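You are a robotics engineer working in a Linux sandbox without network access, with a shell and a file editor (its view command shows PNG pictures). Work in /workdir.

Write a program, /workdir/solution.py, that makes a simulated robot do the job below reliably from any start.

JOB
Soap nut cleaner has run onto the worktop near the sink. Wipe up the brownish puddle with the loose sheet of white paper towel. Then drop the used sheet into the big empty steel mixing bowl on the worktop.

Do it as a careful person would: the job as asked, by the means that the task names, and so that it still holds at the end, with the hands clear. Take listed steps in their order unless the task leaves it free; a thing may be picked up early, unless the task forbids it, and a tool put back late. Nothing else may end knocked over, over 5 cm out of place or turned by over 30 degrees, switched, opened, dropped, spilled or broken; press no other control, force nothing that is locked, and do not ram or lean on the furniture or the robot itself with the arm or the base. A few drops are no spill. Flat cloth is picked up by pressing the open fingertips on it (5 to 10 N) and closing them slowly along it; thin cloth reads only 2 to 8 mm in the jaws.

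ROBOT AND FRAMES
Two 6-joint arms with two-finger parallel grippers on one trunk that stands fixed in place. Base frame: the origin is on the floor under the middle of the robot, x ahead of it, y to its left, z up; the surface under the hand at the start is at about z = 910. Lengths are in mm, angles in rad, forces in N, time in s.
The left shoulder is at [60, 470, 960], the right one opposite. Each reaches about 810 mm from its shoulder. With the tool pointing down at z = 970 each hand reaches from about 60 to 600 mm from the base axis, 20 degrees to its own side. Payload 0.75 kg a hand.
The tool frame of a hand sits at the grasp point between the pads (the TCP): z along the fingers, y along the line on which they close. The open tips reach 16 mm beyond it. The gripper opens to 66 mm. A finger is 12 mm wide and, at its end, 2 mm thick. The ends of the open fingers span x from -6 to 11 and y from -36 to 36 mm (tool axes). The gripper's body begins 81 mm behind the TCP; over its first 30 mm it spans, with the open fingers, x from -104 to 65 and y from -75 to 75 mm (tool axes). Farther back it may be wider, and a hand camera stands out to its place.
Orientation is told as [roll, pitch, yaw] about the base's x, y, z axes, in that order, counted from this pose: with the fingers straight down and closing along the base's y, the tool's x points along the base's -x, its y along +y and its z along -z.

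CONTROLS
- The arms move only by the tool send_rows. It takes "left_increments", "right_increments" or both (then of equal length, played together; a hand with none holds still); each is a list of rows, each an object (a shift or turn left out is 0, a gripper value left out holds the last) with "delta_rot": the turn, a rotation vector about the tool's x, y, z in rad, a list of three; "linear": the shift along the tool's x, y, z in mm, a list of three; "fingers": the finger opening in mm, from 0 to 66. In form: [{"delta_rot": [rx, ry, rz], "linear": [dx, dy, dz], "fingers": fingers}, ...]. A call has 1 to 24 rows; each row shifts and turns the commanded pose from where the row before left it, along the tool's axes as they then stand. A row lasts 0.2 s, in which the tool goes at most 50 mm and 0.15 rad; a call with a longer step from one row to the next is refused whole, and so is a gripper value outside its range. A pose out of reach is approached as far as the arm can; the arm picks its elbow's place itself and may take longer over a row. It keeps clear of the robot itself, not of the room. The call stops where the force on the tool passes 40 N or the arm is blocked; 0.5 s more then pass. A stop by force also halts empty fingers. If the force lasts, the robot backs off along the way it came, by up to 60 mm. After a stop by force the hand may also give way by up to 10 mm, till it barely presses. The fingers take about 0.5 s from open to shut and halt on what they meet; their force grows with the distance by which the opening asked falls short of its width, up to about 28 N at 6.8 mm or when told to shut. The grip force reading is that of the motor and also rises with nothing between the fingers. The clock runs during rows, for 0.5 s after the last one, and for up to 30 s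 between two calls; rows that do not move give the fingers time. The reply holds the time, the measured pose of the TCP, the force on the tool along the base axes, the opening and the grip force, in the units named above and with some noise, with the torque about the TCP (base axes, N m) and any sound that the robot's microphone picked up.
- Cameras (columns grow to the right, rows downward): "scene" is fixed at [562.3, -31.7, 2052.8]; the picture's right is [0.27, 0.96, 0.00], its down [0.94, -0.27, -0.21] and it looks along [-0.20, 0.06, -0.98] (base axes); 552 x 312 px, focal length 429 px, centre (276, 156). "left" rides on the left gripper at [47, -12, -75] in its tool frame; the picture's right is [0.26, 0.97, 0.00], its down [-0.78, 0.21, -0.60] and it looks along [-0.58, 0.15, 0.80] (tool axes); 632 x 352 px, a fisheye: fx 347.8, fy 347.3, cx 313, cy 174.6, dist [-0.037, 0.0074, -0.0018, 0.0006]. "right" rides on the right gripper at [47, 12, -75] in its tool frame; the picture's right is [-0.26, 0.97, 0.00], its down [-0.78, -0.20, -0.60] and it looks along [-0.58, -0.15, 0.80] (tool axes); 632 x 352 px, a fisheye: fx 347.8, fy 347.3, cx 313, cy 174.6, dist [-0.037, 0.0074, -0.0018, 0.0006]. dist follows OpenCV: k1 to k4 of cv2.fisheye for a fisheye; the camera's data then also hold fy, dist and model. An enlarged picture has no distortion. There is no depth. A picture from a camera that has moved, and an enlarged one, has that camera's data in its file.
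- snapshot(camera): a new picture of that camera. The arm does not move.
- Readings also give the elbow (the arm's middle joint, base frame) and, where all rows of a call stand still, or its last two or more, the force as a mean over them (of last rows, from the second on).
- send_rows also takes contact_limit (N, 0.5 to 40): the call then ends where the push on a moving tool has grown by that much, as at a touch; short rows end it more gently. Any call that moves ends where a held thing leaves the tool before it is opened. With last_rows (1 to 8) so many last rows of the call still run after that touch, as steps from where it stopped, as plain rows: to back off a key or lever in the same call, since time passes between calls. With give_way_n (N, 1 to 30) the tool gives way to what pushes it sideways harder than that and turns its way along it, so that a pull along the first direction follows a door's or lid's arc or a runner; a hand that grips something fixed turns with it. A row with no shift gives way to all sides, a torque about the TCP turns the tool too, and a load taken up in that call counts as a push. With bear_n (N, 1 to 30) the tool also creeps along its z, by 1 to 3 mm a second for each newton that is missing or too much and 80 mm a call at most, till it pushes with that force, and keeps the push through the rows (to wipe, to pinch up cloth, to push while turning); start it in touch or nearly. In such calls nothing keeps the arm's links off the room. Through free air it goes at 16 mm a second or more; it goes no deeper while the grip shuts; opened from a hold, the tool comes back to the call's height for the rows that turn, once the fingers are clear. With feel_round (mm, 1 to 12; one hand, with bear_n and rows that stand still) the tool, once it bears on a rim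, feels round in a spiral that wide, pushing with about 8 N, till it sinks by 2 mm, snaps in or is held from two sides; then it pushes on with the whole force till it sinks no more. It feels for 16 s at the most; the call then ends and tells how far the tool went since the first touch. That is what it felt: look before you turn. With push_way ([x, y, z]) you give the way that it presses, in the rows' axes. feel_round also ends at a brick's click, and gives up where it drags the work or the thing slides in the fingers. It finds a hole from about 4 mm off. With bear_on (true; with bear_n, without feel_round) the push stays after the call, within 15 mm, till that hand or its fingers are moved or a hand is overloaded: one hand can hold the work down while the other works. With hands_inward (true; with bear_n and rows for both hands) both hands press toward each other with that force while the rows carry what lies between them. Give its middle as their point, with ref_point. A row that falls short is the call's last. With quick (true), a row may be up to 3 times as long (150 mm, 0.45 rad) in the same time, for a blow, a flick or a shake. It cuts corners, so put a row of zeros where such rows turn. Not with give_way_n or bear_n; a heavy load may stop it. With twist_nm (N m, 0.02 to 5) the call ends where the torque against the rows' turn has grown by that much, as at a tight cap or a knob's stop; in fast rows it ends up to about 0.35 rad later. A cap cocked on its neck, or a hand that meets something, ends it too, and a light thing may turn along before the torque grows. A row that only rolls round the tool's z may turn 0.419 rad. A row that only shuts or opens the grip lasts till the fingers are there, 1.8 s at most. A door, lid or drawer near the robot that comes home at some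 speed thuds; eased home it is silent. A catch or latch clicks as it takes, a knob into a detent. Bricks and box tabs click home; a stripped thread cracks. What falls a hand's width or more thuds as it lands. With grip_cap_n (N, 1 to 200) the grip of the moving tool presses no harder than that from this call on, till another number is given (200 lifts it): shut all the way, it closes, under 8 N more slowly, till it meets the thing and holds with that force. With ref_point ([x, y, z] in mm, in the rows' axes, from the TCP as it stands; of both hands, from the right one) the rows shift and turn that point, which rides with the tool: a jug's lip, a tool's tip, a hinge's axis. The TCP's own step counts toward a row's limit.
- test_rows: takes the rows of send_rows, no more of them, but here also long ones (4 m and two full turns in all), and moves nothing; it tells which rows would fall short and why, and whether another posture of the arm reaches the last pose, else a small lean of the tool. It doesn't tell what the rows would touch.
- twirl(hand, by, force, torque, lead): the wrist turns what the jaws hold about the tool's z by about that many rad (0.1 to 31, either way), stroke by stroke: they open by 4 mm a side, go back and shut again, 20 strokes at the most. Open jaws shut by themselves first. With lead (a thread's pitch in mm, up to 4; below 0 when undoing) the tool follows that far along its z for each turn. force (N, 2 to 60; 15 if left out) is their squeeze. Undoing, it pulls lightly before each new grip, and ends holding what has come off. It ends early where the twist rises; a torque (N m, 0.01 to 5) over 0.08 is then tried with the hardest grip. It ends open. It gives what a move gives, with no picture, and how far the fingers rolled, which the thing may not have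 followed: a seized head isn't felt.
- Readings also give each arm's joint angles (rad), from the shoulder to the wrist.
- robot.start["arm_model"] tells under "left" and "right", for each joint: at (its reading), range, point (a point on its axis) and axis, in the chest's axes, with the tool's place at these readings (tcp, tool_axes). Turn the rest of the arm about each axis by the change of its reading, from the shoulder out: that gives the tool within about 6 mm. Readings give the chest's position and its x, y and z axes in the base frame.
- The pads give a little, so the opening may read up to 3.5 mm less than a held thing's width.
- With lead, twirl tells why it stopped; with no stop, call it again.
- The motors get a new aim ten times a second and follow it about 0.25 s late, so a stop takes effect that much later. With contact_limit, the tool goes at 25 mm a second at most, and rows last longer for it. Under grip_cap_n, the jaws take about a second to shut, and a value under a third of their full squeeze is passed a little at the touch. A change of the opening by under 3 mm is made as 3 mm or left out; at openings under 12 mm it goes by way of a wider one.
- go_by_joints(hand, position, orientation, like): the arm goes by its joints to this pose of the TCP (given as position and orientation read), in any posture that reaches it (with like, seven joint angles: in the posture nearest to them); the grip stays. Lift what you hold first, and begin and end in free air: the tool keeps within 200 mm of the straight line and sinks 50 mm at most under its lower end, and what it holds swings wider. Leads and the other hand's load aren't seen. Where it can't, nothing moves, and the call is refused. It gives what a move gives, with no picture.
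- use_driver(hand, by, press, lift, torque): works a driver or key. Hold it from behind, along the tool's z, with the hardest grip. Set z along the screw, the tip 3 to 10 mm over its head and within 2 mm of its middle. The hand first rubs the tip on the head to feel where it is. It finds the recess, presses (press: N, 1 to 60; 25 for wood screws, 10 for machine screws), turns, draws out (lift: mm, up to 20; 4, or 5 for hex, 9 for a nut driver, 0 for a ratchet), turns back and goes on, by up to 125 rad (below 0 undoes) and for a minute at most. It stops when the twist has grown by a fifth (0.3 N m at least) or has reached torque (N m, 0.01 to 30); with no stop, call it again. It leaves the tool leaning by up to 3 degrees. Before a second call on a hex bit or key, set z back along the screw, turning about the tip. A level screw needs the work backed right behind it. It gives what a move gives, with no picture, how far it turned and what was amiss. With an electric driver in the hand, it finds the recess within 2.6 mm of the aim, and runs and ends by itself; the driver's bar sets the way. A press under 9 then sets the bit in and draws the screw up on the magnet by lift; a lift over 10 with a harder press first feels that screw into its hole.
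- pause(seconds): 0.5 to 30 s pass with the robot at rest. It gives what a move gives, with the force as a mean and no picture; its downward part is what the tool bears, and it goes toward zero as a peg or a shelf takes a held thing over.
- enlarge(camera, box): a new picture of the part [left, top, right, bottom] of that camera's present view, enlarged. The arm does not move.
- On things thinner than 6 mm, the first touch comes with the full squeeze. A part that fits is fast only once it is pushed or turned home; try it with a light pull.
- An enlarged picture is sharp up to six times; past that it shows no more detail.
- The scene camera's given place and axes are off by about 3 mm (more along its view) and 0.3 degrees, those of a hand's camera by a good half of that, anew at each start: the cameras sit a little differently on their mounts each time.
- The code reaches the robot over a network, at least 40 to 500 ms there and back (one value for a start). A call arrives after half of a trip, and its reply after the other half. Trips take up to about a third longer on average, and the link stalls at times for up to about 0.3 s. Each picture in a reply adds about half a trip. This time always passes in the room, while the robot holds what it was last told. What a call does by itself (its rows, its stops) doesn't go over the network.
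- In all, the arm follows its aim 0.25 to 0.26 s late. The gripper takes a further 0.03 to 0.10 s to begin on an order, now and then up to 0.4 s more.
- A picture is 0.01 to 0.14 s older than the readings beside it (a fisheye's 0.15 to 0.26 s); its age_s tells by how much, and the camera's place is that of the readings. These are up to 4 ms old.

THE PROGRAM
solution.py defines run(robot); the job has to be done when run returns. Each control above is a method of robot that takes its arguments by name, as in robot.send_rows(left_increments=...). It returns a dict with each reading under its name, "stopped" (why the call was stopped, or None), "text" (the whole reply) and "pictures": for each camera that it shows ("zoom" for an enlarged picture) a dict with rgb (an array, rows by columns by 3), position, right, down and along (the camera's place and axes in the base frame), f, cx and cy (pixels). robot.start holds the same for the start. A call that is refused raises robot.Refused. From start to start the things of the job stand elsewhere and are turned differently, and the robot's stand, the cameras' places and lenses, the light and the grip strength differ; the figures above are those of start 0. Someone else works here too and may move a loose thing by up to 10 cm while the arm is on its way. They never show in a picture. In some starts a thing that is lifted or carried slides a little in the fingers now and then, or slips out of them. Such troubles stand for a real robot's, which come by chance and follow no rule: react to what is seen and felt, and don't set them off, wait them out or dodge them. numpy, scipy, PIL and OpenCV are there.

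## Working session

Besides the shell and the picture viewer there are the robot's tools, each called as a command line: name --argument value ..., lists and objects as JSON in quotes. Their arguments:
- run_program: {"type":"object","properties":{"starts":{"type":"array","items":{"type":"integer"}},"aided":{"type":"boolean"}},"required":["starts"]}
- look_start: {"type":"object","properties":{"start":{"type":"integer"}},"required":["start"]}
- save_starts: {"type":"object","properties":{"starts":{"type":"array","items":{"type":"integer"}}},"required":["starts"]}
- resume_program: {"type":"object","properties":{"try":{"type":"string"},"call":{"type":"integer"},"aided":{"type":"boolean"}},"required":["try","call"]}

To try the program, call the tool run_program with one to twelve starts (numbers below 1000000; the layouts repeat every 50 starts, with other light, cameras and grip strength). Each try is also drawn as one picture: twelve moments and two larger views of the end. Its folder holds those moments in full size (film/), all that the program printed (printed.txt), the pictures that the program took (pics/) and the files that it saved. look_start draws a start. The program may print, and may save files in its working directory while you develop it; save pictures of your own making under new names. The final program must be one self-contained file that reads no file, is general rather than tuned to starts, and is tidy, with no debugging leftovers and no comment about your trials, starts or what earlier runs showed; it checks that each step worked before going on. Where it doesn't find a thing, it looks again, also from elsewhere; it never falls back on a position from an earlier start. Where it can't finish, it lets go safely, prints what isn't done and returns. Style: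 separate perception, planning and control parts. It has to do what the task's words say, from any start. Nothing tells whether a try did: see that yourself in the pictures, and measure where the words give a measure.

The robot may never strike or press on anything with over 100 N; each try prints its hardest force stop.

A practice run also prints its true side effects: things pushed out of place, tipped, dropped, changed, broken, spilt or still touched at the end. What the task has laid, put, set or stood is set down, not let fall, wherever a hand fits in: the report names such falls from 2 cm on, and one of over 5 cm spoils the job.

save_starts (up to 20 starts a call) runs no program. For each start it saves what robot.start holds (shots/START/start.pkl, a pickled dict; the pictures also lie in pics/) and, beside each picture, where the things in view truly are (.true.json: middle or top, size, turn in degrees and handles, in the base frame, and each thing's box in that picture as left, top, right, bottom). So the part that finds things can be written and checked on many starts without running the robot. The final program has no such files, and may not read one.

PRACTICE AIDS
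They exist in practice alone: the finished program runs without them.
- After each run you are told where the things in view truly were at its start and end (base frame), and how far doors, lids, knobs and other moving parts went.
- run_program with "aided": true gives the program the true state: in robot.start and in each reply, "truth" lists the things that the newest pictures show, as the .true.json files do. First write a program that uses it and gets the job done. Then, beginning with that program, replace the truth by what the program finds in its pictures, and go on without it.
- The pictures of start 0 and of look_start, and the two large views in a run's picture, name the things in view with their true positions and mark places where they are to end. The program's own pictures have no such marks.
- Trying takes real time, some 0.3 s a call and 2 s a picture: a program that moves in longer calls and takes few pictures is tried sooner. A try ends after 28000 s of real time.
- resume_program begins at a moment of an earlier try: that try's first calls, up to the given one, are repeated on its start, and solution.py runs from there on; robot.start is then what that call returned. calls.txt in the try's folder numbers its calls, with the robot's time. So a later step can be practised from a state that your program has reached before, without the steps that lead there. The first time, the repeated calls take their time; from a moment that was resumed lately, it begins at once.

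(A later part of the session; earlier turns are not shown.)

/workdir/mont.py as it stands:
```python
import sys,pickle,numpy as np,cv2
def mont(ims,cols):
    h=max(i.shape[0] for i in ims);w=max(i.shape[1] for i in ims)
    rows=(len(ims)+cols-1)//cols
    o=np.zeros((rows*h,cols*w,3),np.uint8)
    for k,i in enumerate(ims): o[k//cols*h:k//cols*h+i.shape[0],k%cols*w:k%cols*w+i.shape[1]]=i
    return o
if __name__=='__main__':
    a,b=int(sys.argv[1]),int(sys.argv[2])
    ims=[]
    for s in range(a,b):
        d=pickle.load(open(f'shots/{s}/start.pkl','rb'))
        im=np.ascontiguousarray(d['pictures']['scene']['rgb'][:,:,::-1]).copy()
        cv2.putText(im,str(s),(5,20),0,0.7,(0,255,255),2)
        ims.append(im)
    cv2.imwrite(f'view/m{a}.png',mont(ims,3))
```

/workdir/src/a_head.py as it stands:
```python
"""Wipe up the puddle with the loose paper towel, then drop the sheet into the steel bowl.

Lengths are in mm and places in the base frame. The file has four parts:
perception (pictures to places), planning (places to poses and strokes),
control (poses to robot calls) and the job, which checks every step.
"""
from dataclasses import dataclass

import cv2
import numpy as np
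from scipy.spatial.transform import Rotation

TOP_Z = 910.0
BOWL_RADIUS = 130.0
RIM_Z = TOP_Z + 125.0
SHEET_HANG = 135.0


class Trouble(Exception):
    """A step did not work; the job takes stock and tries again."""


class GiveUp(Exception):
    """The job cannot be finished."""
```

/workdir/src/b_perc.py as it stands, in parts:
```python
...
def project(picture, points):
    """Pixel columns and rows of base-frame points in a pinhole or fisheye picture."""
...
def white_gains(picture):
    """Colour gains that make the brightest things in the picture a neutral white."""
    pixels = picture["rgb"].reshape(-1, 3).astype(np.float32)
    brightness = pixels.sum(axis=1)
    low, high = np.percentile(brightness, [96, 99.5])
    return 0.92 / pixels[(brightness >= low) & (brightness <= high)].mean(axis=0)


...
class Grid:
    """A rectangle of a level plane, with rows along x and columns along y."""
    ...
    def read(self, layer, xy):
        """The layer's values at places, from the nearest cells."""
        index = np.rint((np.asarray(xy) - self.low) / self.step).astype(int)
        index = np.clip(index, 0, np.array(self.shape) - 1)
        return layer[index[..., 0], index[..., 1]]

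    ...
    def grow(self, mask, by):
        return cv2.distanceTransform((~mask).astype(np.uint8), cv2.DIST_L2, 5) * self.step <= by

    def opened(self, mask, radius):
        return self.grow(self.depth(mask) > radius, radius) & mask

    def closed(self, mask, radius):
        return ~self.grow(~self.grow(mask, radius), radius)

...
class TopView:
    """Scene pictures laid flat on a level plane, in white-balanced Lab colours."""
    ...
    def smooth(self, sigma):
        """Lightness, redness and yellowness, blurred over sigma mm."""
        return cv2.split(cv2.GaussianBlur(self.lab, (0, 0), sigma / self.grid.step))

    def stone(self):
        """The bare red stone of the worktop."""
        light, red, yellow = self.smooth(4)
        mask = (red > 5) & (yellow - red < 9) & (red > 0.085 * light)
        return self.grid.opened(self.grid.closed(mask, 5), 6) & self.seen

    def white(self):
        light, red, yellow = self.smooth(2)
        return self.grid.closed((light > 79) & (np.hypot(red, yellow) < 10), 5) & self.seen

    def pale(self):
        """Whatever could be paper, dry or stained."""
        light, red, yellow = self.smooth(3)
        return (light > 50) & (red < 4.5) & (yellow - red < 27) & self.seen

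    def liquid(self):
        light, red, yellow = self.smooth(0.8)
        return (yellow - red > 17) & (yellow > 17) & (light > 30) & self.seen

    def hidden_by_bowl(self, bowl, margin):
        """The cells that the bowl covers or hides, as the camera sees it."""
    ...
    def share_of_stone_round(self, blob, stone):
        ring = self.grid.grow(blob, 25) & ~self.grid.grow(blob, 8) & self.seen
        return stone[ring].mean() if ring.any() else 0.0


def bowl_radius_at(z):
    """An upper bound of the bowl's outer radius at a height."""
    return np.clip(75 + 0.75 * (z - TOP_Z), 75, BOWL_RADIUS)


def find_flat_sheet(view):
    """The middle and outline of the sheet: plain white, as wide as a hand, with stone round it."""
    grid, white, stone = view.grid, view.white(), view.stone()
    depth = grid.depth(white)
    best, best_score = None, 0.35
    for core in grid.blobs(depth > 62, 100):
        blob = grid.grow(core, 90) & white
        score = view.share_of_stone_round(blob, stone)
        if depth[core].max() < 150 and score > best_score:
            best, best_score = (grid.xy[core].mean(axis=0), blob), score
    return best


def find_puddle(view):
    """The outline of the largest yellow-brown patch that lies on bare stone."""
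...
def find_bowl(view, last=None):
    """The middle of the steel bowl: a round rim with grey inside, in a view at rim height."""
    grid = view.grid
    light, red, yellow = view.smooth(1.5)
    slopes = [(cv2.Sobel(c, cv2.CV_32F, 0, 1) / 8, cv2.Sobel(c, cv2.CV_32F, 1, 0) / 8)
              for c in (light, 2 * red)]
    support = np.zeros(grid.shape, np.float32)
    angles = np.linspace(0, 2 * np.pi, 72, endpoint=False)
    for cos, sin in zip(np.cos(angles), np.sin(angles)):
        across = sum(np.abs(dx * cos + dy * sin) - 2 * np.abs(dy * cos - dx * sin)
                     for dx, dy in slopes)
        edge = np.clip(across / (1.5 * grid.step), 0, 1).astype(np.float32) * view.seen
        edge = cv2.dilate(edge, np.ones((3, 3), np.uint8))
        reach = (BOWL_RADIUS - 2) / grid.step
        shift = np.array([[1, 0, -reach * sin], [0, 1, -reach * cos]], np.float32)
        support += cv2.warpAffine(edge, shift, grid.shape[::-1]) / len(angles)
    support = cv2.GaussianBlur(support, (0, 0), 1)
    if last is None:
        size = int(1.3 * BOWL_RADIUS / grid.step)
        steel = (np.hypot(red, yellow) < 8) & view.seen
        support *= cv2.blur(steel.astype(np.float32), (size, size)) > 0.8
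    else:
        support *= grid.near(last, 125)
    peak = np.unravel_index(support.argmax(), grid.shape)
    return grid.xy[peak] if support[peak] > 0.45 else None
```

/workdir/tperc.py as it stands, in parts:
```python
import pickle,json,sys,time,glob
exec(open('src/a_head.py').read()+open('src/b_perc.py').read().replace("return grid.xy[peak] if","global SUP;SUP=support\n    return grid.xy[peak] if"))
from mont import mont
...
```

View /workdir/view/a.png

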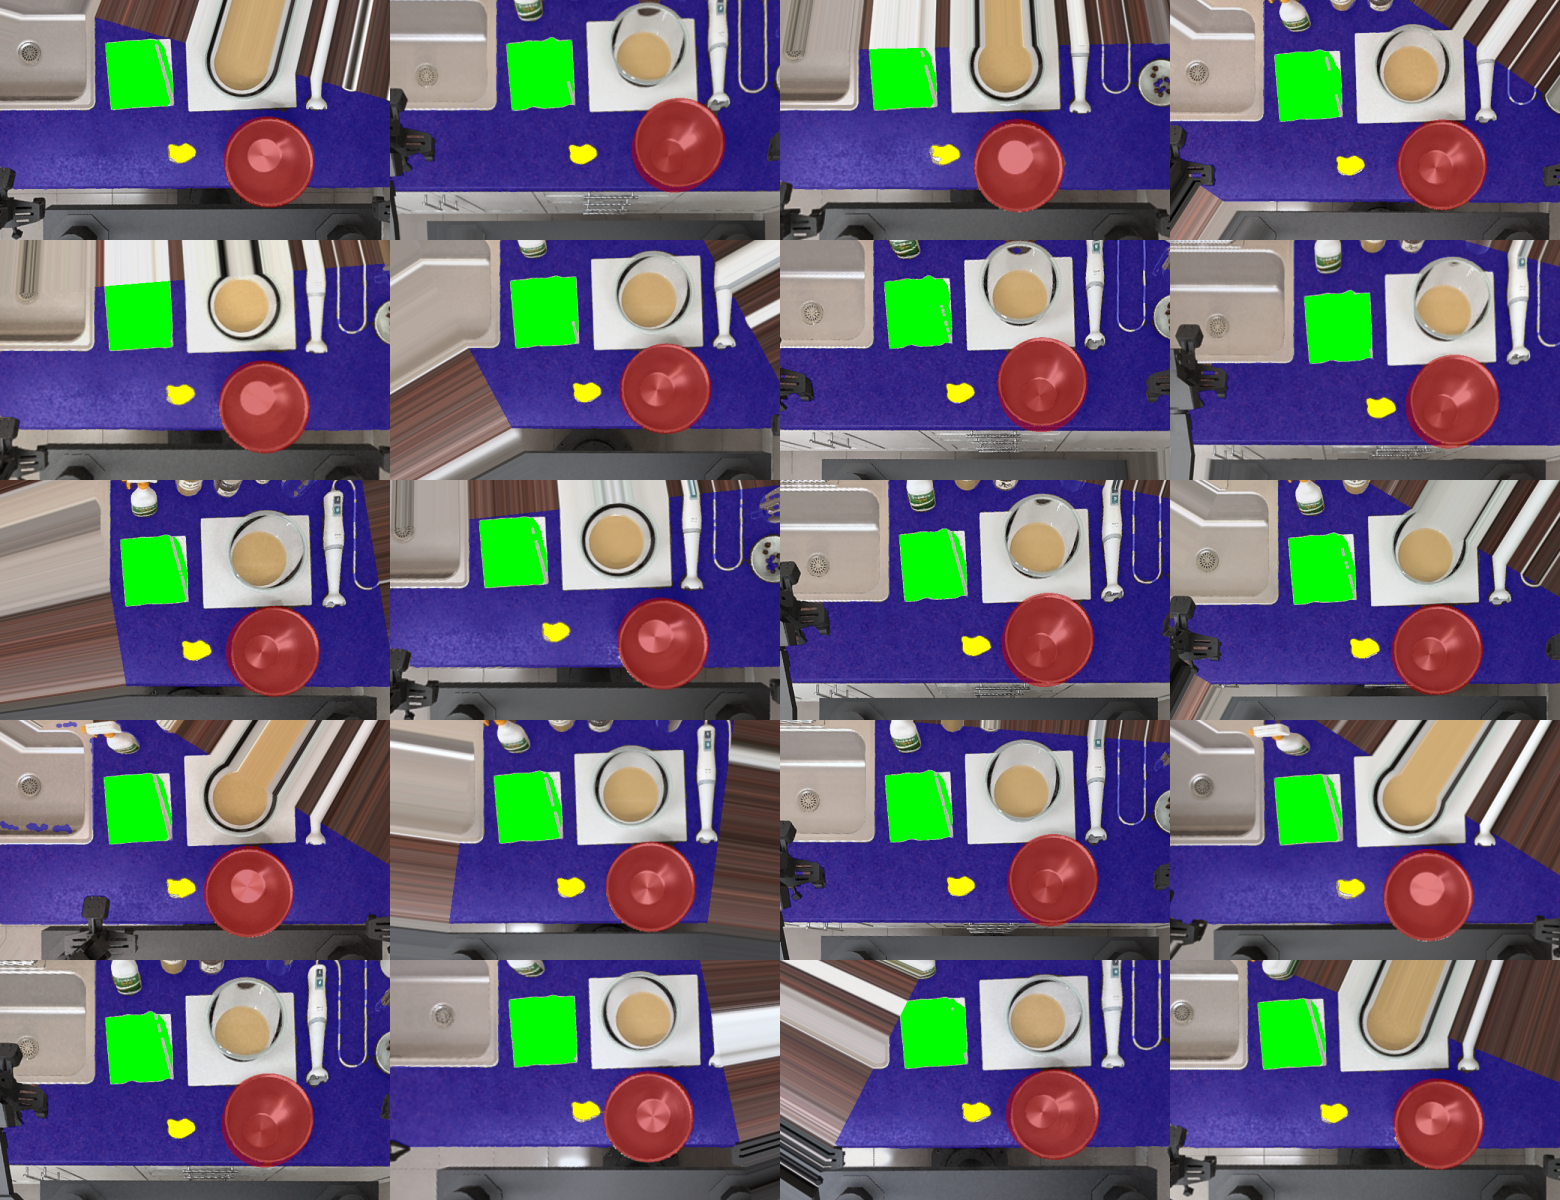

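```bash
cd /workdir/src; python3 - <<'E'
s=open('b_perc.py').read()
s=s.replace('''        return (light > 50) & (red < 4.5) & (yellow - red < 27) & self.seen
''','''        return (light > 48) & (red < 0.085 * light) & (yellow - red < 27) & self.seen
''')
s=s.replace('''        blob = grid.grow(core, 90) & white
        score = view.share_of_stone_round(blob, stone)
        if depth[core].max() < 150 and score > best_score:
            best, best_score = (grid.xy[core].mean(axis=0), blob), score
    return best
''','''        blob = grid.opened(grid.grow(core, 110) & view.pale(), 25)
        score = view.share_of_stone_round(blob, stone)
        if depth[core].max() < 150 and score > best_score:
            best, best_score = blob, score
    return best


def find_fallen_sheet(view, first, was_free, bowl):
    """The outline of paper in any shape, where the first view showed something else."""
    grid = view.grid
    changed = np.linalg.norm(np.dstack(view.smooth(4)) - np.dstack(first.smooth(4)), axis=-1) > 14
    paper = view.pale() & (was_free | changed) & ~view.hidden_by_bowl(bowl, 8)
    blobs = grid.blobs(grid.opened(grid.closed(paper, 6), 10), 1500)
    return max(blobs, key=np.count_nonzero, default=None)


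def thickest_place(grid, outline):
    """The middle of an outline, or the place near it that is farthest from its border."""
    depth = grid.depth(outline)
    inner = grid.xy[depth > 0.8 * depth.max()]
    return inner[np.linalg.norm(inner - grid.xy[outline].mean(axis=0), axis=1).argmin()]


def sheet_has_moved(before, now, outline):
    """Whether stone shows where the sheet lay, or white paper on the stone beside it."""
    grid = now.grid
    bared = (grid.depth(outline) > 6) & now.stone()
    covered = grid.grow(outline, 110) & (grid.depth(before.stone()) > 6) & now.white()
    return np.count_nonzero(bared | covered) * grid.step ** 2 > 2000


def find_drops(view, where):
    """The places of all liquid in a close view, and its area."""
    grid = view.grid
    drops = grid.blobs(view.liquid() & where, 4)
    wet = np.any(drops, axis=0) if drops else np.zeros(grid.shape, bool)
    return grid.xy[wet], np.count_nonzero(wet) * grid.step ** 2


def paper_in_bowl(view, empty, bowl):
    """The area of new paper inside the rim, from close views of the bowl now and when empty."""
    grid = view.grid
    light, _, yellow = view.smooth(2)
    light_before, _, yellow_before = empty.smooth(2)
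    changed = (np.abs(light - light_before) > 14) | (yellow - yellow_before > 7)
    paper = view.pale() & changed & grid.near(bowl, BOWL_RADIUS - 8)
    return np.count_nonzero(grid.opened(grid.closed(paper, 5), 10)) * grid.step ** 2
''')
s=s.replace('"""The middle and outline of the sheet: plain white, as wide as a hand, with stone round it."""','"""The outline of the clean sheet: plain white, wider than a hand, with stone round it."""')
s=s.replace("support[peak] > 0.45 else None","support[peak] > 0.62 else None")
s+='''class Eyes:
    """Takes pictures and lays them flat."""

    CLOSE_UP_MM_PER_PIXEL = 0.9

    def __init__(self, robot):
        self.robot = robot
        self.scene = robot.start["pictures"]["scene"]
        self.gains = white_gains(self.scene)
        self.grid = Grid((100, -650), (900, 700), 2.0)

    def look(self, camera="scene"):
        """The whole work area, at the height of the worktop and at that of the bowl's rim."""
        picture = self.robot.snapshot(camera=camera)["pictures"][camera]
        gains = self.gains if camera == "scene" else white_gains(picture)
        return tuple(TopView(self.grid, [picture], gains, z) for z in (TOP_Z, RIM_Z))

    def look_closely(self, middle, half_size, z=TOP_Z):
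        """A fine view of a rectangle, put together from enlarged scene pictures."""
        grid = Grid(middle - half_size, middle + half_size, 1.0)
        height, width = self.scene["rgb"].shape[:2]
        size = np.array([width, height])
        pixels = np.stack(project(self.scene, grid.points(z)), axis=-1).reshape(-1, 2)
        low, high = np.clip([pixels.min(axis=0) - 2, pixels.max(axis=0) + 2], 0, size)
        distance = np.linalg.norm(self.scene["position"] - np.append(middle, z))
        tile = size * min(1.0, self.CLOSE_UP_MM_PER_PIXEL * self.scene["f"] / distance)
        counts = np.ceil((high - low) / (tile - 4)).astype(int)
        if counts.min() < 1:
            return TopView(grid, [self.scene], self.gains, z)
        across, down = (np.linspace(a, b, n + 1) for a, b, n in zip(low, high, counts))
        boxes = [np.clip([[left - 2, top - 2], [right + 2, bottom + 2]], 0, size)
                 for left, right in zip(across, across[1:]) for top, bottom in zip(down, down[1:])]
        pictures = [self.robot.enlarge(camera="scene", box=[int(c) for c in box.flat])
                    ["pictures"]["zoom"] for box in boxes]
        return TopView(grid, pictures, self.gains, z)


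'''
open('b_perc.py','w').write(s)
E
cat > c_plan.py <<'E'
# ------------------------------------------------------------------ planning

FINGERS_DOWN = np.diag([-1.0, 1.0, -1.0])
TOUCH_Z = TOP_Z + 19
HOVER_Z = TOUCH_Z + 20
CARRY_Z = TOP_Z + 200
OVER_RIM_Z = RIM_Z + SHEET_HANG + 20
SAG = 22.0


def box_points(xs, ys, zs):
    axes = [np.linspace(a, b, int(np.ceil((b - a) / 30)) + 1) for a, b in (xs, ys, zs)]
    return np.stack(np.meshgrid(*axes), axis=-1).reshape(-1, 3)


HAND_BODY = np.vstack([box_points((-104, 65), (-75, 75), (-111, -81)),
                       box_points((-120, 50), (-45, 45), (-240, -111))])
HAND = np.vstack([HAND_BODY, box_points((-6, 11), (-36, 36), (-30, 16)),
                  box_points((-20, 20), (-55, 55), (-81, -30))])


@dataclass
class Pose:
    position: np.ndarray
    axes: np.ndarray

    def shifted(self, by):
        return Pose(self.position + by, self.axes)


def attitude(heading, lean, roll=0.0):
    """Tool axes with the fingers leaning out along a heading; lean and roll in degrees."""
    angles = [heading, -np.radians(lean), np.radians(roll)]
    return Rotation.from_euler("ZYX", angles).as_matrix() @ FINGERS_DOWN


class Reach:
    """What one arm can reach. Leaning the hand outward lengthens it."""

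    EASY, UTMOST = 0.94, 0.98

    def __init__(self, model, chest):
        joints = np.array(model["point"]) + chest
        self.shoulder, elbow, wrist = joints[1], joints[3], joints[5]
        self.length = np.linalg.norm(elbow - self.shoulder) + np.linalg.norm(wrist - elbow)
        self.hand_length = np.linalg.norm(np.array(model["tcp"]) + chest - wrist)

    def distance(self, xy):
        return np.linalg.norm(xy - self.shoulder[:2])

    def outward(self, xy):
        return (xy - self.shoulder[:2]) / self.distance(xy)

    def heading(self, xy):
        return np.arctan2(*self.outward(xy)[::-1])

    def stretch(self, positions, axes):
        wrists = positions - self.hand_length * axes[:, 2]
        return np.linalg.norm(wrists - self.shoulder, axis=-1) / self.length

    def pose(self, xy, z, least_lean=20, most_lean=90):
        """The most upright pose that reaches a place with ease, else one that just does."""
        position = np.append(xy, z)
        for lean in np.arange(least_lean, most_lean + 0.1):
            axes = attitude(self.heading(xy), lean)
            if self.stretch(position, axes) <= self.EASY:
                break
        return Pose(position, axes) if self.stretch(position, axes) <= self.UTMOST else None

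    def pose_towards(self, xy, z, least_lean=20, most_lean=90):
        """Like pose, but drawn in towards the shoulder as far as it has to be."""
        for short in np.arange(0, self.distance(xy), 5.0):
            pose = self.pose(xy - short * self.outward(xy), z, least_lean, most_lean)
            if pose is not None:
                return pose
        raise GiveUp("a place is out of reach")


def clear_of_bowl(positions, axes, bowl, margin):
    """For each position, whether the whole hand stays outside the bowl."""
    points = np.atleast_2d(positions)[:, None, :] + HAND @ axes.T
    beside = np.linalg.norm(points[..., :2] - bowl, axis=-1) - bowl_radius_at(points[..., 2])
    return (np.maximum(beside, points[..., 2] - RIM_Z) > margin).all(axis=1)


def plan_pinch(reach, grid, outline, bowl):
    """The pose at the worktop that pinches the sheet as near its middle as can be."""
    middle = thickest_place(grid, outline)
    depth = grid.depth(outline)
    places = grid.xy[::2, ::2][depth[::2, ::2] > min(30, 0.4 * depth.max())]
    places = np.vstack([middle, places[np.linalg.norm(places - middle, axis=1).argsort()]])
    for xy in places:
        pose = reach.pose(xy, TOUCH_Z, most_lean=32)
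        if pose is not None and clear_of_bowl(pose.position, pose.axes, bowl, 15)[0]:
            return pose
    return None


def plan_lanes(wet, shift):
    """Corners of a path that runs to and fro along y over the wet places, and past them."""
    spacing, overrun = 34.0, 38.0
    low, span = wet[:, 0].min(), np.ptp(wet[:, 0]) + 1
    bands = ((wet[:, 0] - low) / span * np.ceil(span / spacing)).astype(int)
    corners = []
    for number, band in enumerate(np.unique(bands)):
        (x0, y0), (x1, y1) = wet[bands == band].min(axis=0), wet[bands == band].max(axis=0)
        x = (x0 + x1) / 2 + shift
        lane = [(x, y1 + overrun), (x, y0 - overrun)]
        corners += lane[::-1] if number % 2 else lane
    if len(corners) == 2:
        corners.append(corners[0])
    return np.array(corners)


def resample(path, step):
    """Points along a path, at most a step apart."""
    pieces = [np.linspace(a, b, int(np.ceil(np.linalg.norm(b - a) / step)) + 1)[1:]
              for a, b in zip(path, path[1:])]
    return np.vstack([path[:1]] + pieces)


def plan_wipe(reach, corners, free_places, bowl):
    """The hand's axes and its path, kept on free worktop, in reach and clear of the bowl."""
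    path = resample(corners, 8.0)
    farthest = max(path, key=reach.distance)
    lean = next((a for a in range(20, 36) if reach.pose(farthest, TOUCH_Z, a, a)), 36)
    axes = attitude(reach.heading(path.mean(axis=0)), lean + 3)
    near = np.all((free_places > path.min(axis=0) - 90) & (free_places < path.max(axis=0) + 90), 1)
    places = np.column_stack([free_places[near], np.full(np.count_nonzero(near), TOUCH_Z)])
    usable = clear_of_bowl(places, axes, bowl, 18) & (reach.stretch(places, axes) <= reach.UTMOST)
    if not usable.any():
        raise GiveUp("the hand cannot get at the liquid")
    places = places[usable, :2]
    gaps = np.linalg.norm(path[:, None] - places, axis=-1)
    path = np.where(gaps.min(axis=1, keepdims=True) < 4, path, places[gaps.argmin(axis=1)])
    return axes, resample(path, 9.0)


def plan_drop(reach, bowl):
    """Poses above the bowl and low in its mouth, or None where the arm is too short."""
    outward, heading = reach.outward(bowl), reach.heading(bowl)
    entry = reach.pose_towards(bowl - 20 * outward, OVER_RIM_Z)
    if np.linalg.norm(entry.position[:2] - bowl) > 65:
        return None
    for short, stretch in ((20, reach.EASY), (20, reach.UTMOST), (35, reach.UTMOST)):
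        for lean in range(20, 81):
            axes = attitude(heading, lean)
            z = RIM_Z + max(5, 20 - (HAND_BODY @ axes[2]).min())
            position = np.append(bowl - short * outward, z)
            if reach.stretch(position + (0, 0, SAG), axes) <= stretch:
                return entry, Pose(position, axes)
    return None


def plan_hand_over(giver, taker, free_places, near, bowl):
    """The free place nearest to another where one arm can lay the sheet and the other pinch it."""
    for xy in free_places[np.linalg.norm(free_places - near, axis=1).argsort()]:
        poses = [reach.pose(xy, TOUCH_Z, most_lean=28) for reach in (giver, taker)]
        if all(pose is not None and clear_of_bowl(pose.position, pose.axes, bowl, 40)[0]
               for pose in poses):
            return poses[0]
    raise GiveUp("no place is in reach of both hands")


E
cat > d_ctrl.py <<'E'
# ------------------------------------------------------------------- control

class Arm:
    """One arm: keeps track of the commanded pose and turns poses into rows."""

    OPEN = 66.0
    ROWS_A_CALL = 24

    def __init__(self, robot, side):
        self.robot, self.side, self.reply = robot, side, robot.start
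        self.reach = Reach(robot.start["arm_model"][side], np.array(robot.start["chest position"]))
        self.aim = self.measured()
        self.shut = False
        self.rest = Pose(self.reach.shoulder + (240, 0, 200), FINGERS_DOWN)

    def reading(self, name):
        return self.reply[f"{self.side}_{name}"]

    def measured(self):
        turn = Rotation.from_euler("xyz", self.reading("orientation")).as_matrix()
        return Pose(np.array(self.reading("position")), turn @ FINGERS_DOWN)

    def holds(self):
        return self.shut and self.reading("gripper_width") > 0.6

    def play(self, rows, **options):
        held = self.holds()
        for first in range(0, len(rows), self.ROWS_A_CALL):
            chunk = {f"{self.side}_increments": rows[first:first + self.ROWS_A_CALL]}
            self.reply = self.robot.send_rows(**chunk, **options)
            if self.reply["stopped"]:
                self.aim = self.measured()
                raise Trouble(self.reply["stopped"])
            if held and not self.holds():
                self.aim = self.measured()
                raise Trouble("the sheet has left the fingers")

    def move(self, *poses, step=30.0):
        """Straight lines through the poses, at most a step a row."""
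        rows = []
        for pose in poses:
            shift = pose.position - self.aim.position
            turn = Rotation.from_matrix(self.aim.axes.T @ pose.axes).as_rotvec()
            count = int(np.ceil(max(np.linalg.norm(shift) / step, np.linalg.norm(turn) / 0.12, 1)))
            for i in range(count):
                axes = self.aim.axes @ Rotation.from_rotvec(turn * i / count).as_matrix()
                rows.append({"linear": (axes.T @ shift / count).tolist(),
                             "delta_rot": (turn / count).tolist()})
            self.aim = pose
        self.play(rows)

    def sink_to(self, pose):
        """Comes down to a pose from above, without letting the soft joints sag below it."""
        self.move(pose.shifted((0, 0, SAG)), step=15)
        for _ in range(2):
            above = self.measured().position[2] - pose.position[2]
            if above > 6:
                self.move(self.aim.shifted((0, 0, 3 - above)), step=10)

    def lift(self, z=CARRY_Z):
        """Rises from a touch or a stop, and sets the commanded pose anew, which these blur."""
        here = self.measured().position
        self.aim = Pose(here, self.aim.axes)
        lean = np.degrees(np.arccos(-self.aim.axes[2, 2]))
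        pose = self.reach.pose_towards(here[:2], max(z, here[2]), lean, max(lean, 45))
        self.move(pose, step=20)
        orientation = Rotation.from_matrix(pose.axes @ FINGERS_DOWN).as_euler("xyz")
        try:
            self.reply = self.robot.go_by_joints(
                hand=self.side, position=pose.position.tolist(),
                orientation=orientation.tolist(), like=self.reading("joint angles"))
        except self.robot.Refused:
            self.aim = Pose(self.measured().position + (0, 0, SAG / 2), pose.axes)

    def bear(self, rows, force):
        """Plays rows while the fingertips press straight down."""
        self.play(rows, bear_n=force, push_way=(-self.aim.axes[2]).tolist())

    def touch_down(self, force):
        """Creeps down until the fingertips bear on the worktop."""
        for _ in range(6):
            before = self.measured().position[2]
            self.bear([{}] * 6, force)
            height = self.measured().position[2]
            if height < TOUCH_Z - 22:
                break
            if before - height < 1.0 and height < TOUCH_Z + 16:
                return
        raise Trouble("the fingertips did not come to bear on the worktop")

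    def pinch(self, force):
        """Closes the fingers slowly along the sheet that they press on."""
        openings = np.linspace(self.OPEN, 0, 17)[1:]
        self.bear([{"fingers": float(opening)} for opening in openings] + [{}] * 3, force)
        self.shut = True

    def stroke(self, path, force):
        steps = np.diff(path, axis=0) @ self.aim.axes[:2]
        self.bear([{"linear": step.tolist()} for step in steps], force)

    def open(self):
        self.shut = False
        if self.reading("gripper_width") < self.OPEN - 3:
            self.play([{"fingers": self.OPEN / 2}, {"fingers": self.OPEN}] + [{}] * 3)


E
cat > e_job.py <<'E'
# ----------------------------------------------------------------------- job

class Job:
    PINCH_FORCE = 7.0
    WIPE_FORCE = 5.0
    MOST_PASSES = 10
    MOST_TROUBLES = 14
    WIPE_ZONE = np.array([160.0, 210.0])
    BOWL_ZONE = np.array([140.0, 140.0])

    def __init__(self, robot):
        self.robot, self.eyes = robot, Eyes(robot)
        self.grid = self.eyes.grid
        self.arms = [Arm(robot, side) for side in ("left", "right")]
        self.arm = self.arms[0]
        self.bowl = None
        self.passes = self.missed_pinches = 0
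        self.dry = self.delivered = False

    # Looking

    def views(self):
        """Ever new views of the worktop: from the scene camera, then from the hands."""
        for _ in range(2):
            yield self.eyes.look()
        for arm in self.arms:
            if arm.holds():
                continue
            for share in (0.55, 0.15):
                xy = arm.rest.position[:2] * (1, share)
                arm.move(arm.reach.pose_towards(xy, TOP_Z + 330, least_lean=0, most_lean=15))
                yield self.eyes.look(arm.side)
            arm.move(arm.rest)
        yield self.eyes.look()

    def survey(self):
        """Finds the puddle and the bowl, and notes the free worktop."""
        for arm in self.arms:
            if np.linalg.norm(arm.aim.position - arm.rest.position) > 40:
                arm.move(arm.rest.shifted((0, 0, max(0, arm.aim.position[2] - arm.rest.position[2]))))
        self.first, puddle = None, None
        self.free = np.zeros(self.grid.shape, bool)
        for top, rim in self.views():
            self.first = self.first or top
            self.free |= top.stone()
            if puddle is None:
                puddle = find_puddle(top)
            if self.bowl is None:
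                self.bowl = find_bowl(rim)
            if puddle is not None and self.bowl is not None:
                break
        else:
            raise GiveUp("the puddle or the steel bowl was not found")
        sheet = find_flat_sheet(self.first)
        for outline in (puddle, sheet):
            if outline is not None:
                self.free |= self.grid.grow(outline, 14)
        self.free = self.grid.closed(self.free, 8)
        self.puddle = self.grid.xy[puddle].mean(axis=0)
        self.wet = self.grid.xy[self.grid.grow(puddle, 15)]
        self.empty_bowl = self.eyes.look_closely(self.bowl, self.BOWL_ZONE, RIM_Z)
        print(f"puddle at {self.puddle.round()}, bowl at {self.bowl.round()}")

    def free_places(self, margin):
        return self.grid.xy[::2, ::2][self.grid.depth(self.free)[::2, ::2] > margin]

    def follow_bowl(self, rim):
        """Notes where the bowl stands now, and tells whether it has been moved."""
        bowl = find_bowl(rim, self.bowl)
        if bowl is None or np.linalg.norm(bowl - self.bowl) < 10:
            return False
        print(f"the bowl now stands at {bowl.round()}")
        self.bowl = bowl
        return True

    def locate_sheet(self):
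        for top, rim in self.views():
            self.follow_bowl(rim)
            outline = None if self.passes else find_flat_sheet(top)
            if outline is None:
                outline = find_fallen_sheet(top, self.first, self.free, self.bowl)
            if outline is not None:
                return outline
        raise GiveUp("the sheet was not found")

    def sheet_is_in_bowl(self):
        top, rim = self.eyes.look()
        self.follow_bowl(rim)
        inside = paper_in_bowl(self.eyes.look_closely(self.bowl, self.BOWL_ZONE, RIM_Z),
                               self.empty_bowl, self.bowl)
        outside = find_fallen_sheet(top, self.first, self.free, self.bowl)
        print(f"paper in the bowl: {inside:.0f} mm2; outside it: {outside is not None}")
        return inside > 3000 and outside is None

    # Moving

    def travel(self, pose):
        """Goes to a pose in free air, higher up where the way leads past the bowl."""
        arm = self.arm
        start, end = arm.aim.position, pose.position
        way = np.linspace(start, end, 20)[1:-1]
        if np.linalg.norm(way[:, :2] - self.bowl, axis=1).min() < BOWL_RADIUS + 45:
            rises = [arm.reach.pose_towards(p[:2], OVER_RIM_Z)
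                     for p in (start, end) if p[2] < OVER_RIM_Z - 10]
            arm.move(*rises, pose)
        else:
            arm.move(pose)

    def come_down(self, pose):
        """Goes to just above a pose at the worktop; False if the bowl was moved meanwhile."""
        arm = self.arm
        lean = np.degrees(np.arccos(-pose.axes[2, 2]))
        self.travel(arm.reach.pose_towards(pose.position[:2], CARRY_Z, lean, max(lean, 45)))
        if self.follow_bowl(self.eyes.look()[1]):
            return False
        arm.move(pose.shifted((0, 0, HOVER_Z - TOUCH_Z)), step=20)
        return True

    def stand_aside(self):
        """Carries the sheet out of the camera's view of the wiped place."""
        arm = self.arm
        xy = self.puddle + (0, np.sign(arm.reach.shoulder[1]) * (self.WIPE_ZONE[1] + 130))
        by_bowl = np.linalg.norm(xy - self.bowl) < BOWL_RADIUS + 150
        self.travel(arm.reach.pose_towards(xy, OVER_RIM_Z if by_bowl else CARRY_Z))

    # Steps

    def fetch_sheet(self, arm=None):
        outline = self.locate_sheet()
        middle = thickest_place(self.grid, outline)
        before, _ = self.eyes.look()
        self.arm = arm = arm or min(self.arms, key=lambda a: a.reach.distance(middle))
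        pose = plan_pinch(arm.reach, self.grid, outline, self.bowl)
        if pose is None:
            raise GiveUp("the sheet lies where the hand cannot get at it")
        print(f"pinching the sheet at {pose.position[:2].round()} with the {arm.side} hand")
        roll = (0, 0, 4, -4)[self.missed_pinches % 4]
        pose.axes = pose.axes @ Rotation.from_euler("x", roll, degrees=True).as_matrix()
        force = self.PINCH_FORCE + min(3, 2 * self.missed_pinches)
        arm.open()
        if not self.come_down(pose):
            raise Trouble("the bowl was moved")
        if sheet_has_moved(before, self.eyes.look()[0], outline):
            raise Trouble("the sheet was moved")
        arm.touch_down(force)
        arm.pinch(force)
        if not arm.holds():
            self.missed_pinches += 1
            raise Trouble("the pinch caught nothing")
        arm.lift()
        self.missed_pinches = 0

    def wipe_once(self):
        """One pass over the wet places. The first begins by letting the sheet soak."""
        arm = self.arm
        corners = plan_lanes(self.wet, shift=(0, 0, 12, -12)[self.passes % 4])
        if self.passes == 0:
            corners = np.vstack([self.puddle, corners])
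        axes, path = plan_wipe(arm.reach, corners, self.free_places(24), self.bowl)
        if not self.come_down(Pose(np.append(path[0], TOUCH_Z), axes)):
            return
        self.passes += 1
        arm.touch_down(self.WIPE_FORCE)
        if self.passes == 1:
            arm.bear([{}] * 40, self.WIPE_FORCE)
        arm.stroke(path, self.WIPE_FORCE)
        arm.lift()

    def inspect(self):
        """Looks closely for liquid that is left."""
        self.stand_aside()
        self.follow_bowl(self.eyes.look()[1])
        view = self.eyes.look_closely(self.puddle, self.WIPE_ZONE)
        where = self.grid.read(self.free, view.grid.xy) & ~view.hidden_by_bowl(self.bowl, 4)
        self.wet, area = find_drops(view, where)
        print(f"after {self.passes} passes, {area:.0f} mm2 of liquid are left")
        self.dry = area <= (0 if self.passes < 5 else 30)

    def wipe_dry(self):
        if self.passes:
            self.inspect()
        while not self.dry and self.passes < self.MOST_PASSES:
            self.wipe_once()
            if self.passes:
                self.inspect()

    def hand_over(self):
        """Lays the sheet down for the other arm, which is nearer to the bowl."""
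        giver = self.arm
        taker = next(arm for arm in self.arms if arm is not giver)
        if plan_drop(taker.reach, self.bowl) is None:
            raise GiveUp("the bowl is out of reach")
        pose = plan_hand_over(giver.reach, taker.reach, self.free_places(90), self.puddle, self.bowl)
        if self.come_down(pose):
            giver.open()
            giver.lift()
            self.travel(giver.rest)
            self.fetch_sheet(taker)

    def deliver(self):
        """Lowers the sheet into the bowl and lets go; returns early if it has to plan anew."""
        arm = self.arm
        plan = plan_drop(arm.reach, self.bowl)
        if plan is None:
            self.hand_over()
            return
        entry, release = plan
        here = arm.aim.position[:2]
        gate = arm.reach.pose_towards(here + 0.3 * (self.bowl - here), OVER_RIM_Z, least_lean=30)
        arm.move(gate, entry, step=25)
        if self.follow_bowl(self.eyes.look()[1]):
            return
        arm.sink_to(release)
        arm.open()
        arm.move(entry, step=20)
        arm.move(gate, arm.rest, step=40)
        self.delivered = self.sheet_is_in_bowl()
        if not self.delivered:
            raise Trouble("the sheet does not lie in the bowl")

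    def recover(self):
        """Frees the hand after a trouble; an empty one goes back to rest."""
        arm = self.arm
        if not arm.holds():
            arm.open()
        by_bowl = np.linalg.norm(arm.measured().position[:2] - self.bowl) < BOWL_RADIUS + 45
        arm.lift(OVER_RIM_Z if by_bowl else CARRY_Z)
        if not arm.holds():
            self.travel(arm.rest)
            self.delivered = self.passes > 0 and self.sheet_is_in_bowl()

    def work(self):
        self.survey()
        troubles, upset = 0, False
        while not self.delivered:
            try:
                if upset:
                    self.recover()
                    upset = False
                elif not self.arm.holds():
                    self.fetch_sheet()
                else:
                    self.wipe_dry()
                    self.deliver()
            except Trouble as trouble:
                print(f"trouble: {trouble}")
                troubles, upset = troubles + 1, True
                if troubles > self.MOST_TROUBLES:
                    raise GiveUp("too many steps went wrong") from trouble

    def let_go(self):
        """Lays a held sheet on the worktop and takes the hand clear."""
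        arm = self.arm
        if self.bowl is None:
            return
        arm.lift()
        if arm.holds():
            self.stand_aside()
            pose = arm.reach.pose_towards(arm.aim.position[:2], HOVER_Z + 20, most_lean=32)
            if clear_of_bowl(pose.position, pose.axes, self.bowl, 20)[0]:
                arm.move(pose, step=20)
        arm.open()
        arm.lift()
        self.travel(arm.rest)


def run(robot):
    job = Job(robot)
    try:
        job.work()
    except (GiveUp, Trouble, robot.Refused) as reason:
        print(f"stopping: {reason}")
        try:
            job.let_go()
        except (GiveUp, Trouble, robot.Refused) as fault:
            print(f"could not clear the hand: {fault}")
    if not job.dry:
        print("not done: the puddle is not all wiped up")
    if not job.delivered:
        print("not done: the sheet is not in the steel bowl")
    if job.dry and job.delivered:
        print("done: the worktop is dry and the sheet lies in the steel bowl")
E
cat > z_dev.py <<'E'


_run = run
class _Spy:
    def __init__(s, r): s._r = r; s.n = 0
    def __getattr__(s, k):
        v = getattr(s._r, k)
        if k in ('start', 'Refused') or not callable(v): return v
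        def call(**kw):
            s.n += 1
            rep = v(**kw)
            if k in ('send_rows', 'go_by_joints', 'pause'):
                side = 'right' if 'right_increments' in kw or kw.get('hand') == 'right' else 'left'
                g = lambda n: rep[side + '_' + n]
                rows = kw.get(side + '_increments', [])
                print(f"  #{s.n} {k[:4]} {side[0]} n={len(rows)} b={kw.get('bear_n','')} t={rep['time']} p={g('position')} F={g('wrist_force')} w={g('gripper_width')} g={g('grip_force')} {rep['stopped'] or ''}")
            return rep
        return call
def run(robot):
    spy = _Spy(robot)
    _run(spy)
    if DEV_LOOK:
        job = DEV_JOB[0]; arm = job.arms[0]
        xy = job.puddle + (-60, 110)
        arm.move(arm.reach.pose_towards(xy, 1150, 0, 10)); arm.move(arm.reach.pose_towards(xy, 1060, 0, 10)); robot.snapshot(camera='left')
        arm.move(arm.rest)
        job.eyes.look_closely(job.puddle, job.WIPE_ZONE)
DEV_JOB = []
DEV_LOOK = True
_init = Job.__init__
def _i(self, robot): _init(self, robot); DEV_JOB.append(self)
Job.__init__ = _i
E
cd ..; cat > build.sh <<'E'
#!/bin/bash
cd /workdir; cat src/a_head.py src/b_perc.py src/c_plan.py src/d_ctrl.py src/e_job.py > solution.py
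for f in "$@"; do cat src/$f.py >> solution.py; done
python3 -c "import ast;ast.parse(open('solution.py').read())"
E
chmod +x build.sh; ./build.sh
cat > tplan.py <<'E'
import pickle,time,json
exec(open('solution.py').read())
for s in range(20):
    d=pickle.load(open(f'shots/{s}/start.pkl','rb'));p=d['pictures']['scene']
    t={o['name']:o for o in json.load(open(f'shots/{s}/pics/000_scene.true.json'))['things']}
    class Rb:
        start=d
        def snapshot(s,camera): return d
        def enlarge(s,camera,box): Rb.n+=1;return {'pictures':{'zoom':p}}
        def send_rows(s,**k): return d
    Rb.n=0
    j=Job(Rb());t0=time.time();j.survey();a=j.arms[0]
    o=j.locate_sheet();pp=plan_pinch(a.reach,j.grid,o,j.bowl);ln=lambda ax:round(np.degrees(np.arccos(-ax[2,2])))
    c=np.vstack([j.puddle,plan_lanes(j.wet,0)]);ax,path=plan_wipe(a.reach,c,j.free_places(24),j.bowl)
    dr=plan_drop(a.reach,j.bowl);n=Rb.n;j.eyes.look_closely(j.puddle,j.WIPE_ZONE)
    print('  ',s,'pinch',(pp.position[:2]-t['paper towel']['centre'][:2]).round(),ln(pp.axes),'%.3f'%a.reach.stretch(pp.position,pp.axes),'wipe',ln(ax),len(path),(path.min(0)-c.min(0)).round(),'drop',round(a.reach.distance(j.bowl)),dr and [(round(np.linalg.norm(q.position[:2]-j.bowl)),round(q.position[2]),ln(q.axes)) for q in dr],'tiles',n,Rb.n-n,'%.1fs'%(time.time()-t0))
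E
python3 tplan.py | grep -v ^puddle
```

```text
   0 pinch [-3. -2.] 27 0.936 wipe 23 76 [-23.  58.] drop 725 [(20, 1190, 82), (20, 1081, 66)] tiles 2 4 0.9s
   1 pinch [-3. 12.] 31 0.936 wipe 23 79 [-11.  48.] drop 768 [(25, 1190, 90), (20, 1097, 75)] tiles 2 2 0.7s
   2 pinch [-17.   2.] 20 0.926 wipe 23 79 [-53.  76.] drop 641 [(20, 1190, 56), (20, 1040, 36)] tiles 2 2 0.6s
   3 pinch [9. 2.] 20 0.917 wipe 23 80 [-17.  46.] drop 714 [(20, 1190, 78), (20, 1073, 61)] tiles 2 4 0.7s
   4 pinch [-11.   0.] 24 0.939 wipe 23 75 [-33.  70.] drop 703 [(20, 1190, 74), (20, 1064, 56)] tiles 2 2 0.6s
   5 pinch [ 5. -2.] 32 0.951 wipe 23 77 [-49.  64.] drop 743 [(20, 1190, 90), (20, 1098, 76)] tiles 2 4 0.6s
   6 pinch [3. 2.] 28 0.937 wipe 23 82 [-31.  66.] drop 711 [(20, 1190, 77), (20, 1071, 60)] tiles 2 4 0.7s
   7 pinch [3. 2.] 28 0.936 wipe 25 72 [-57.  98.] drop 725 [(20, 1190, 82), (20, 1081, 66)] tiles 2 4 0.6s
   8 pinch [-7.  0.] 20 0.930 wipe 23 72 [-51.  86.] drop 695 [(20, 1190, 71), (20, 1058, 53)] tiles 2 2 0.7s
   9 pinch [3. 2.] 23 0.938 wipe 23 90 [0. 8.] drop 729 [(20, 1190, 84), (20, 1085, 68)] tiles 2 2 0.7s
   10 pinch [9. 2.] 22 0.939 wipe 23 79 [-63.  92.] drop 691 [(20, 1190, 70), (20, 1056, 52)] tiles 2 2 0.7s
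   11 pinch [-1.  6.] 20 0.934 wipe 23 76 [-59.  92.] drop 686 [(20, 1190, 69), (20, 1053, 50)] tiles 2 4 0.7s
   12 pinch [-1.  4.] 20 0.901 wipe 23 69 [-49.  78.] drop 662 [(20, 1190, 62), (20, 1040, 42)] tiles 2 4 0.7s
   13 pinch [5. 2.] 20 0.911 wipe 23 76 [-35.  60.] drop 689 [(20, 1190, 69), (20, 1055, 51)] tiles 2 2 0.7s
   14 pinch [7. 0.] 20 0.915 wipe 23 83 [-19.  42.] drop 715 [(20, 1190, 78), (20, 1074, 62)] tiles 2 2 0.7s
   15 pinch [-3.  2.] 20 0.900 wipe 23 74 [-34.  62.] drop 686 [(20, 1190, 68), (20, 1053, 50)] tiles 2 4 0.6s
   16 pinch [1. 0.] 20 0.907 wipe 23 78 [-31.  60.] drop 692 [(20, 1190, 70), (20, 1056, 52)] tiles 2 2 0.6s
   17 pinch [9. 2.] 32 0.955 wipe 23 78 [-64.  82.] drop 725 [(20, 1190, 82), (20, 1081, 66)] tiles 2 2 0.6s
   18 pinch [1. 0.] 32 0.944 wipe 23 73 [-53.  84.] drop 725 [(20, 1190, 82), (20, 1081, 66)] tiles 2 4 0.7s
   19 pinch [-1.  6.] 22 0.936 wipe 23 90 [-2. 10.] drop 716 [(20, 1190, 78), (20, 1074, 62)] tiles 2 4 0.7s
```

```bash
cd /workdir; cat > hull.py <<'E'
import json,itertools
exec(open('solution.py').read())
from mont import mont
def load(f):
    p={k:(np.array(v) if isinstance(v,list) else v) for k,v in json.load(open(f+'.json')).items()};p['rgb']=cv2.imread(f+'.png')[:,:,::-1];return p
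BOX=[((-30,30),(-78,78),(-125,-81)),((-110,65),(-35,35),(-150,-81)),((-20,20),(-55,55),(-81,-30)),((-70,45),(-45,45),(-240,-125))]
ims=[]
def hd(x,y): return np.arctan2(y-470,x-60)
for f,pos,ax in [('runs/005_start0/pics/025_zoom',(384.9,93,928.4),attitude(hd(385,90),20)),('runs/006_start0/pics/083_zoom',(375.3,-165.8,1055.7),attitude(hd(380,-176),54)),('shots/2/pics/000_scene',(300.7,470.4,1158.8),attitude(0,0)),('shots/16/pics/000_scene',(300.5,469.8,1157.9),attitude(0,0)),('shots/12/pics/000_scene',(286.2,209.7,1221.9),attitude(0,0)),('shots/4/pics/000_scene',(300.5,470.1,1158.3),attitude(0,0))]:
    p=load(f);u0,v0=project(p,np.array(pos)-100*ax[:,2]);S=0.55*1000/p['f']*(5 if 'zoom' in f else 4.3)
    M=np.array([[S,0,300-S*u0],[0,S,280-S*v0]]);im=cv2.warpAffine(np.ascontiguousarray(p['rgb'][:,:,::-1]),M,(600,560),flags=cv2.INTER_CUBIC)
    im=(255*(im/255.)**0.7).astype('u1')
    for b,col in zip(BOX,[(0,255,0),(0,0,255),(255,0,0),(0,255,255)]):
        c=np.array(list(itertools.product(*b)));u,v=project(p,pos+c@ax.T);q=(np.c_[u-.5,v-.5,np.ones(8)]@M.T).astype(int)
        for i in range(8):
            for k in (1,2,4):
                if not i&k: cv2.line(im,tuple(map(int,q[i])),tuple(map(int,q[i|k])),col,1)
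    ims.append(im)
cv2.imwrite('view/a.png',mont(ims,3))
E
python3 hull.py
```

```text
(no output)
```

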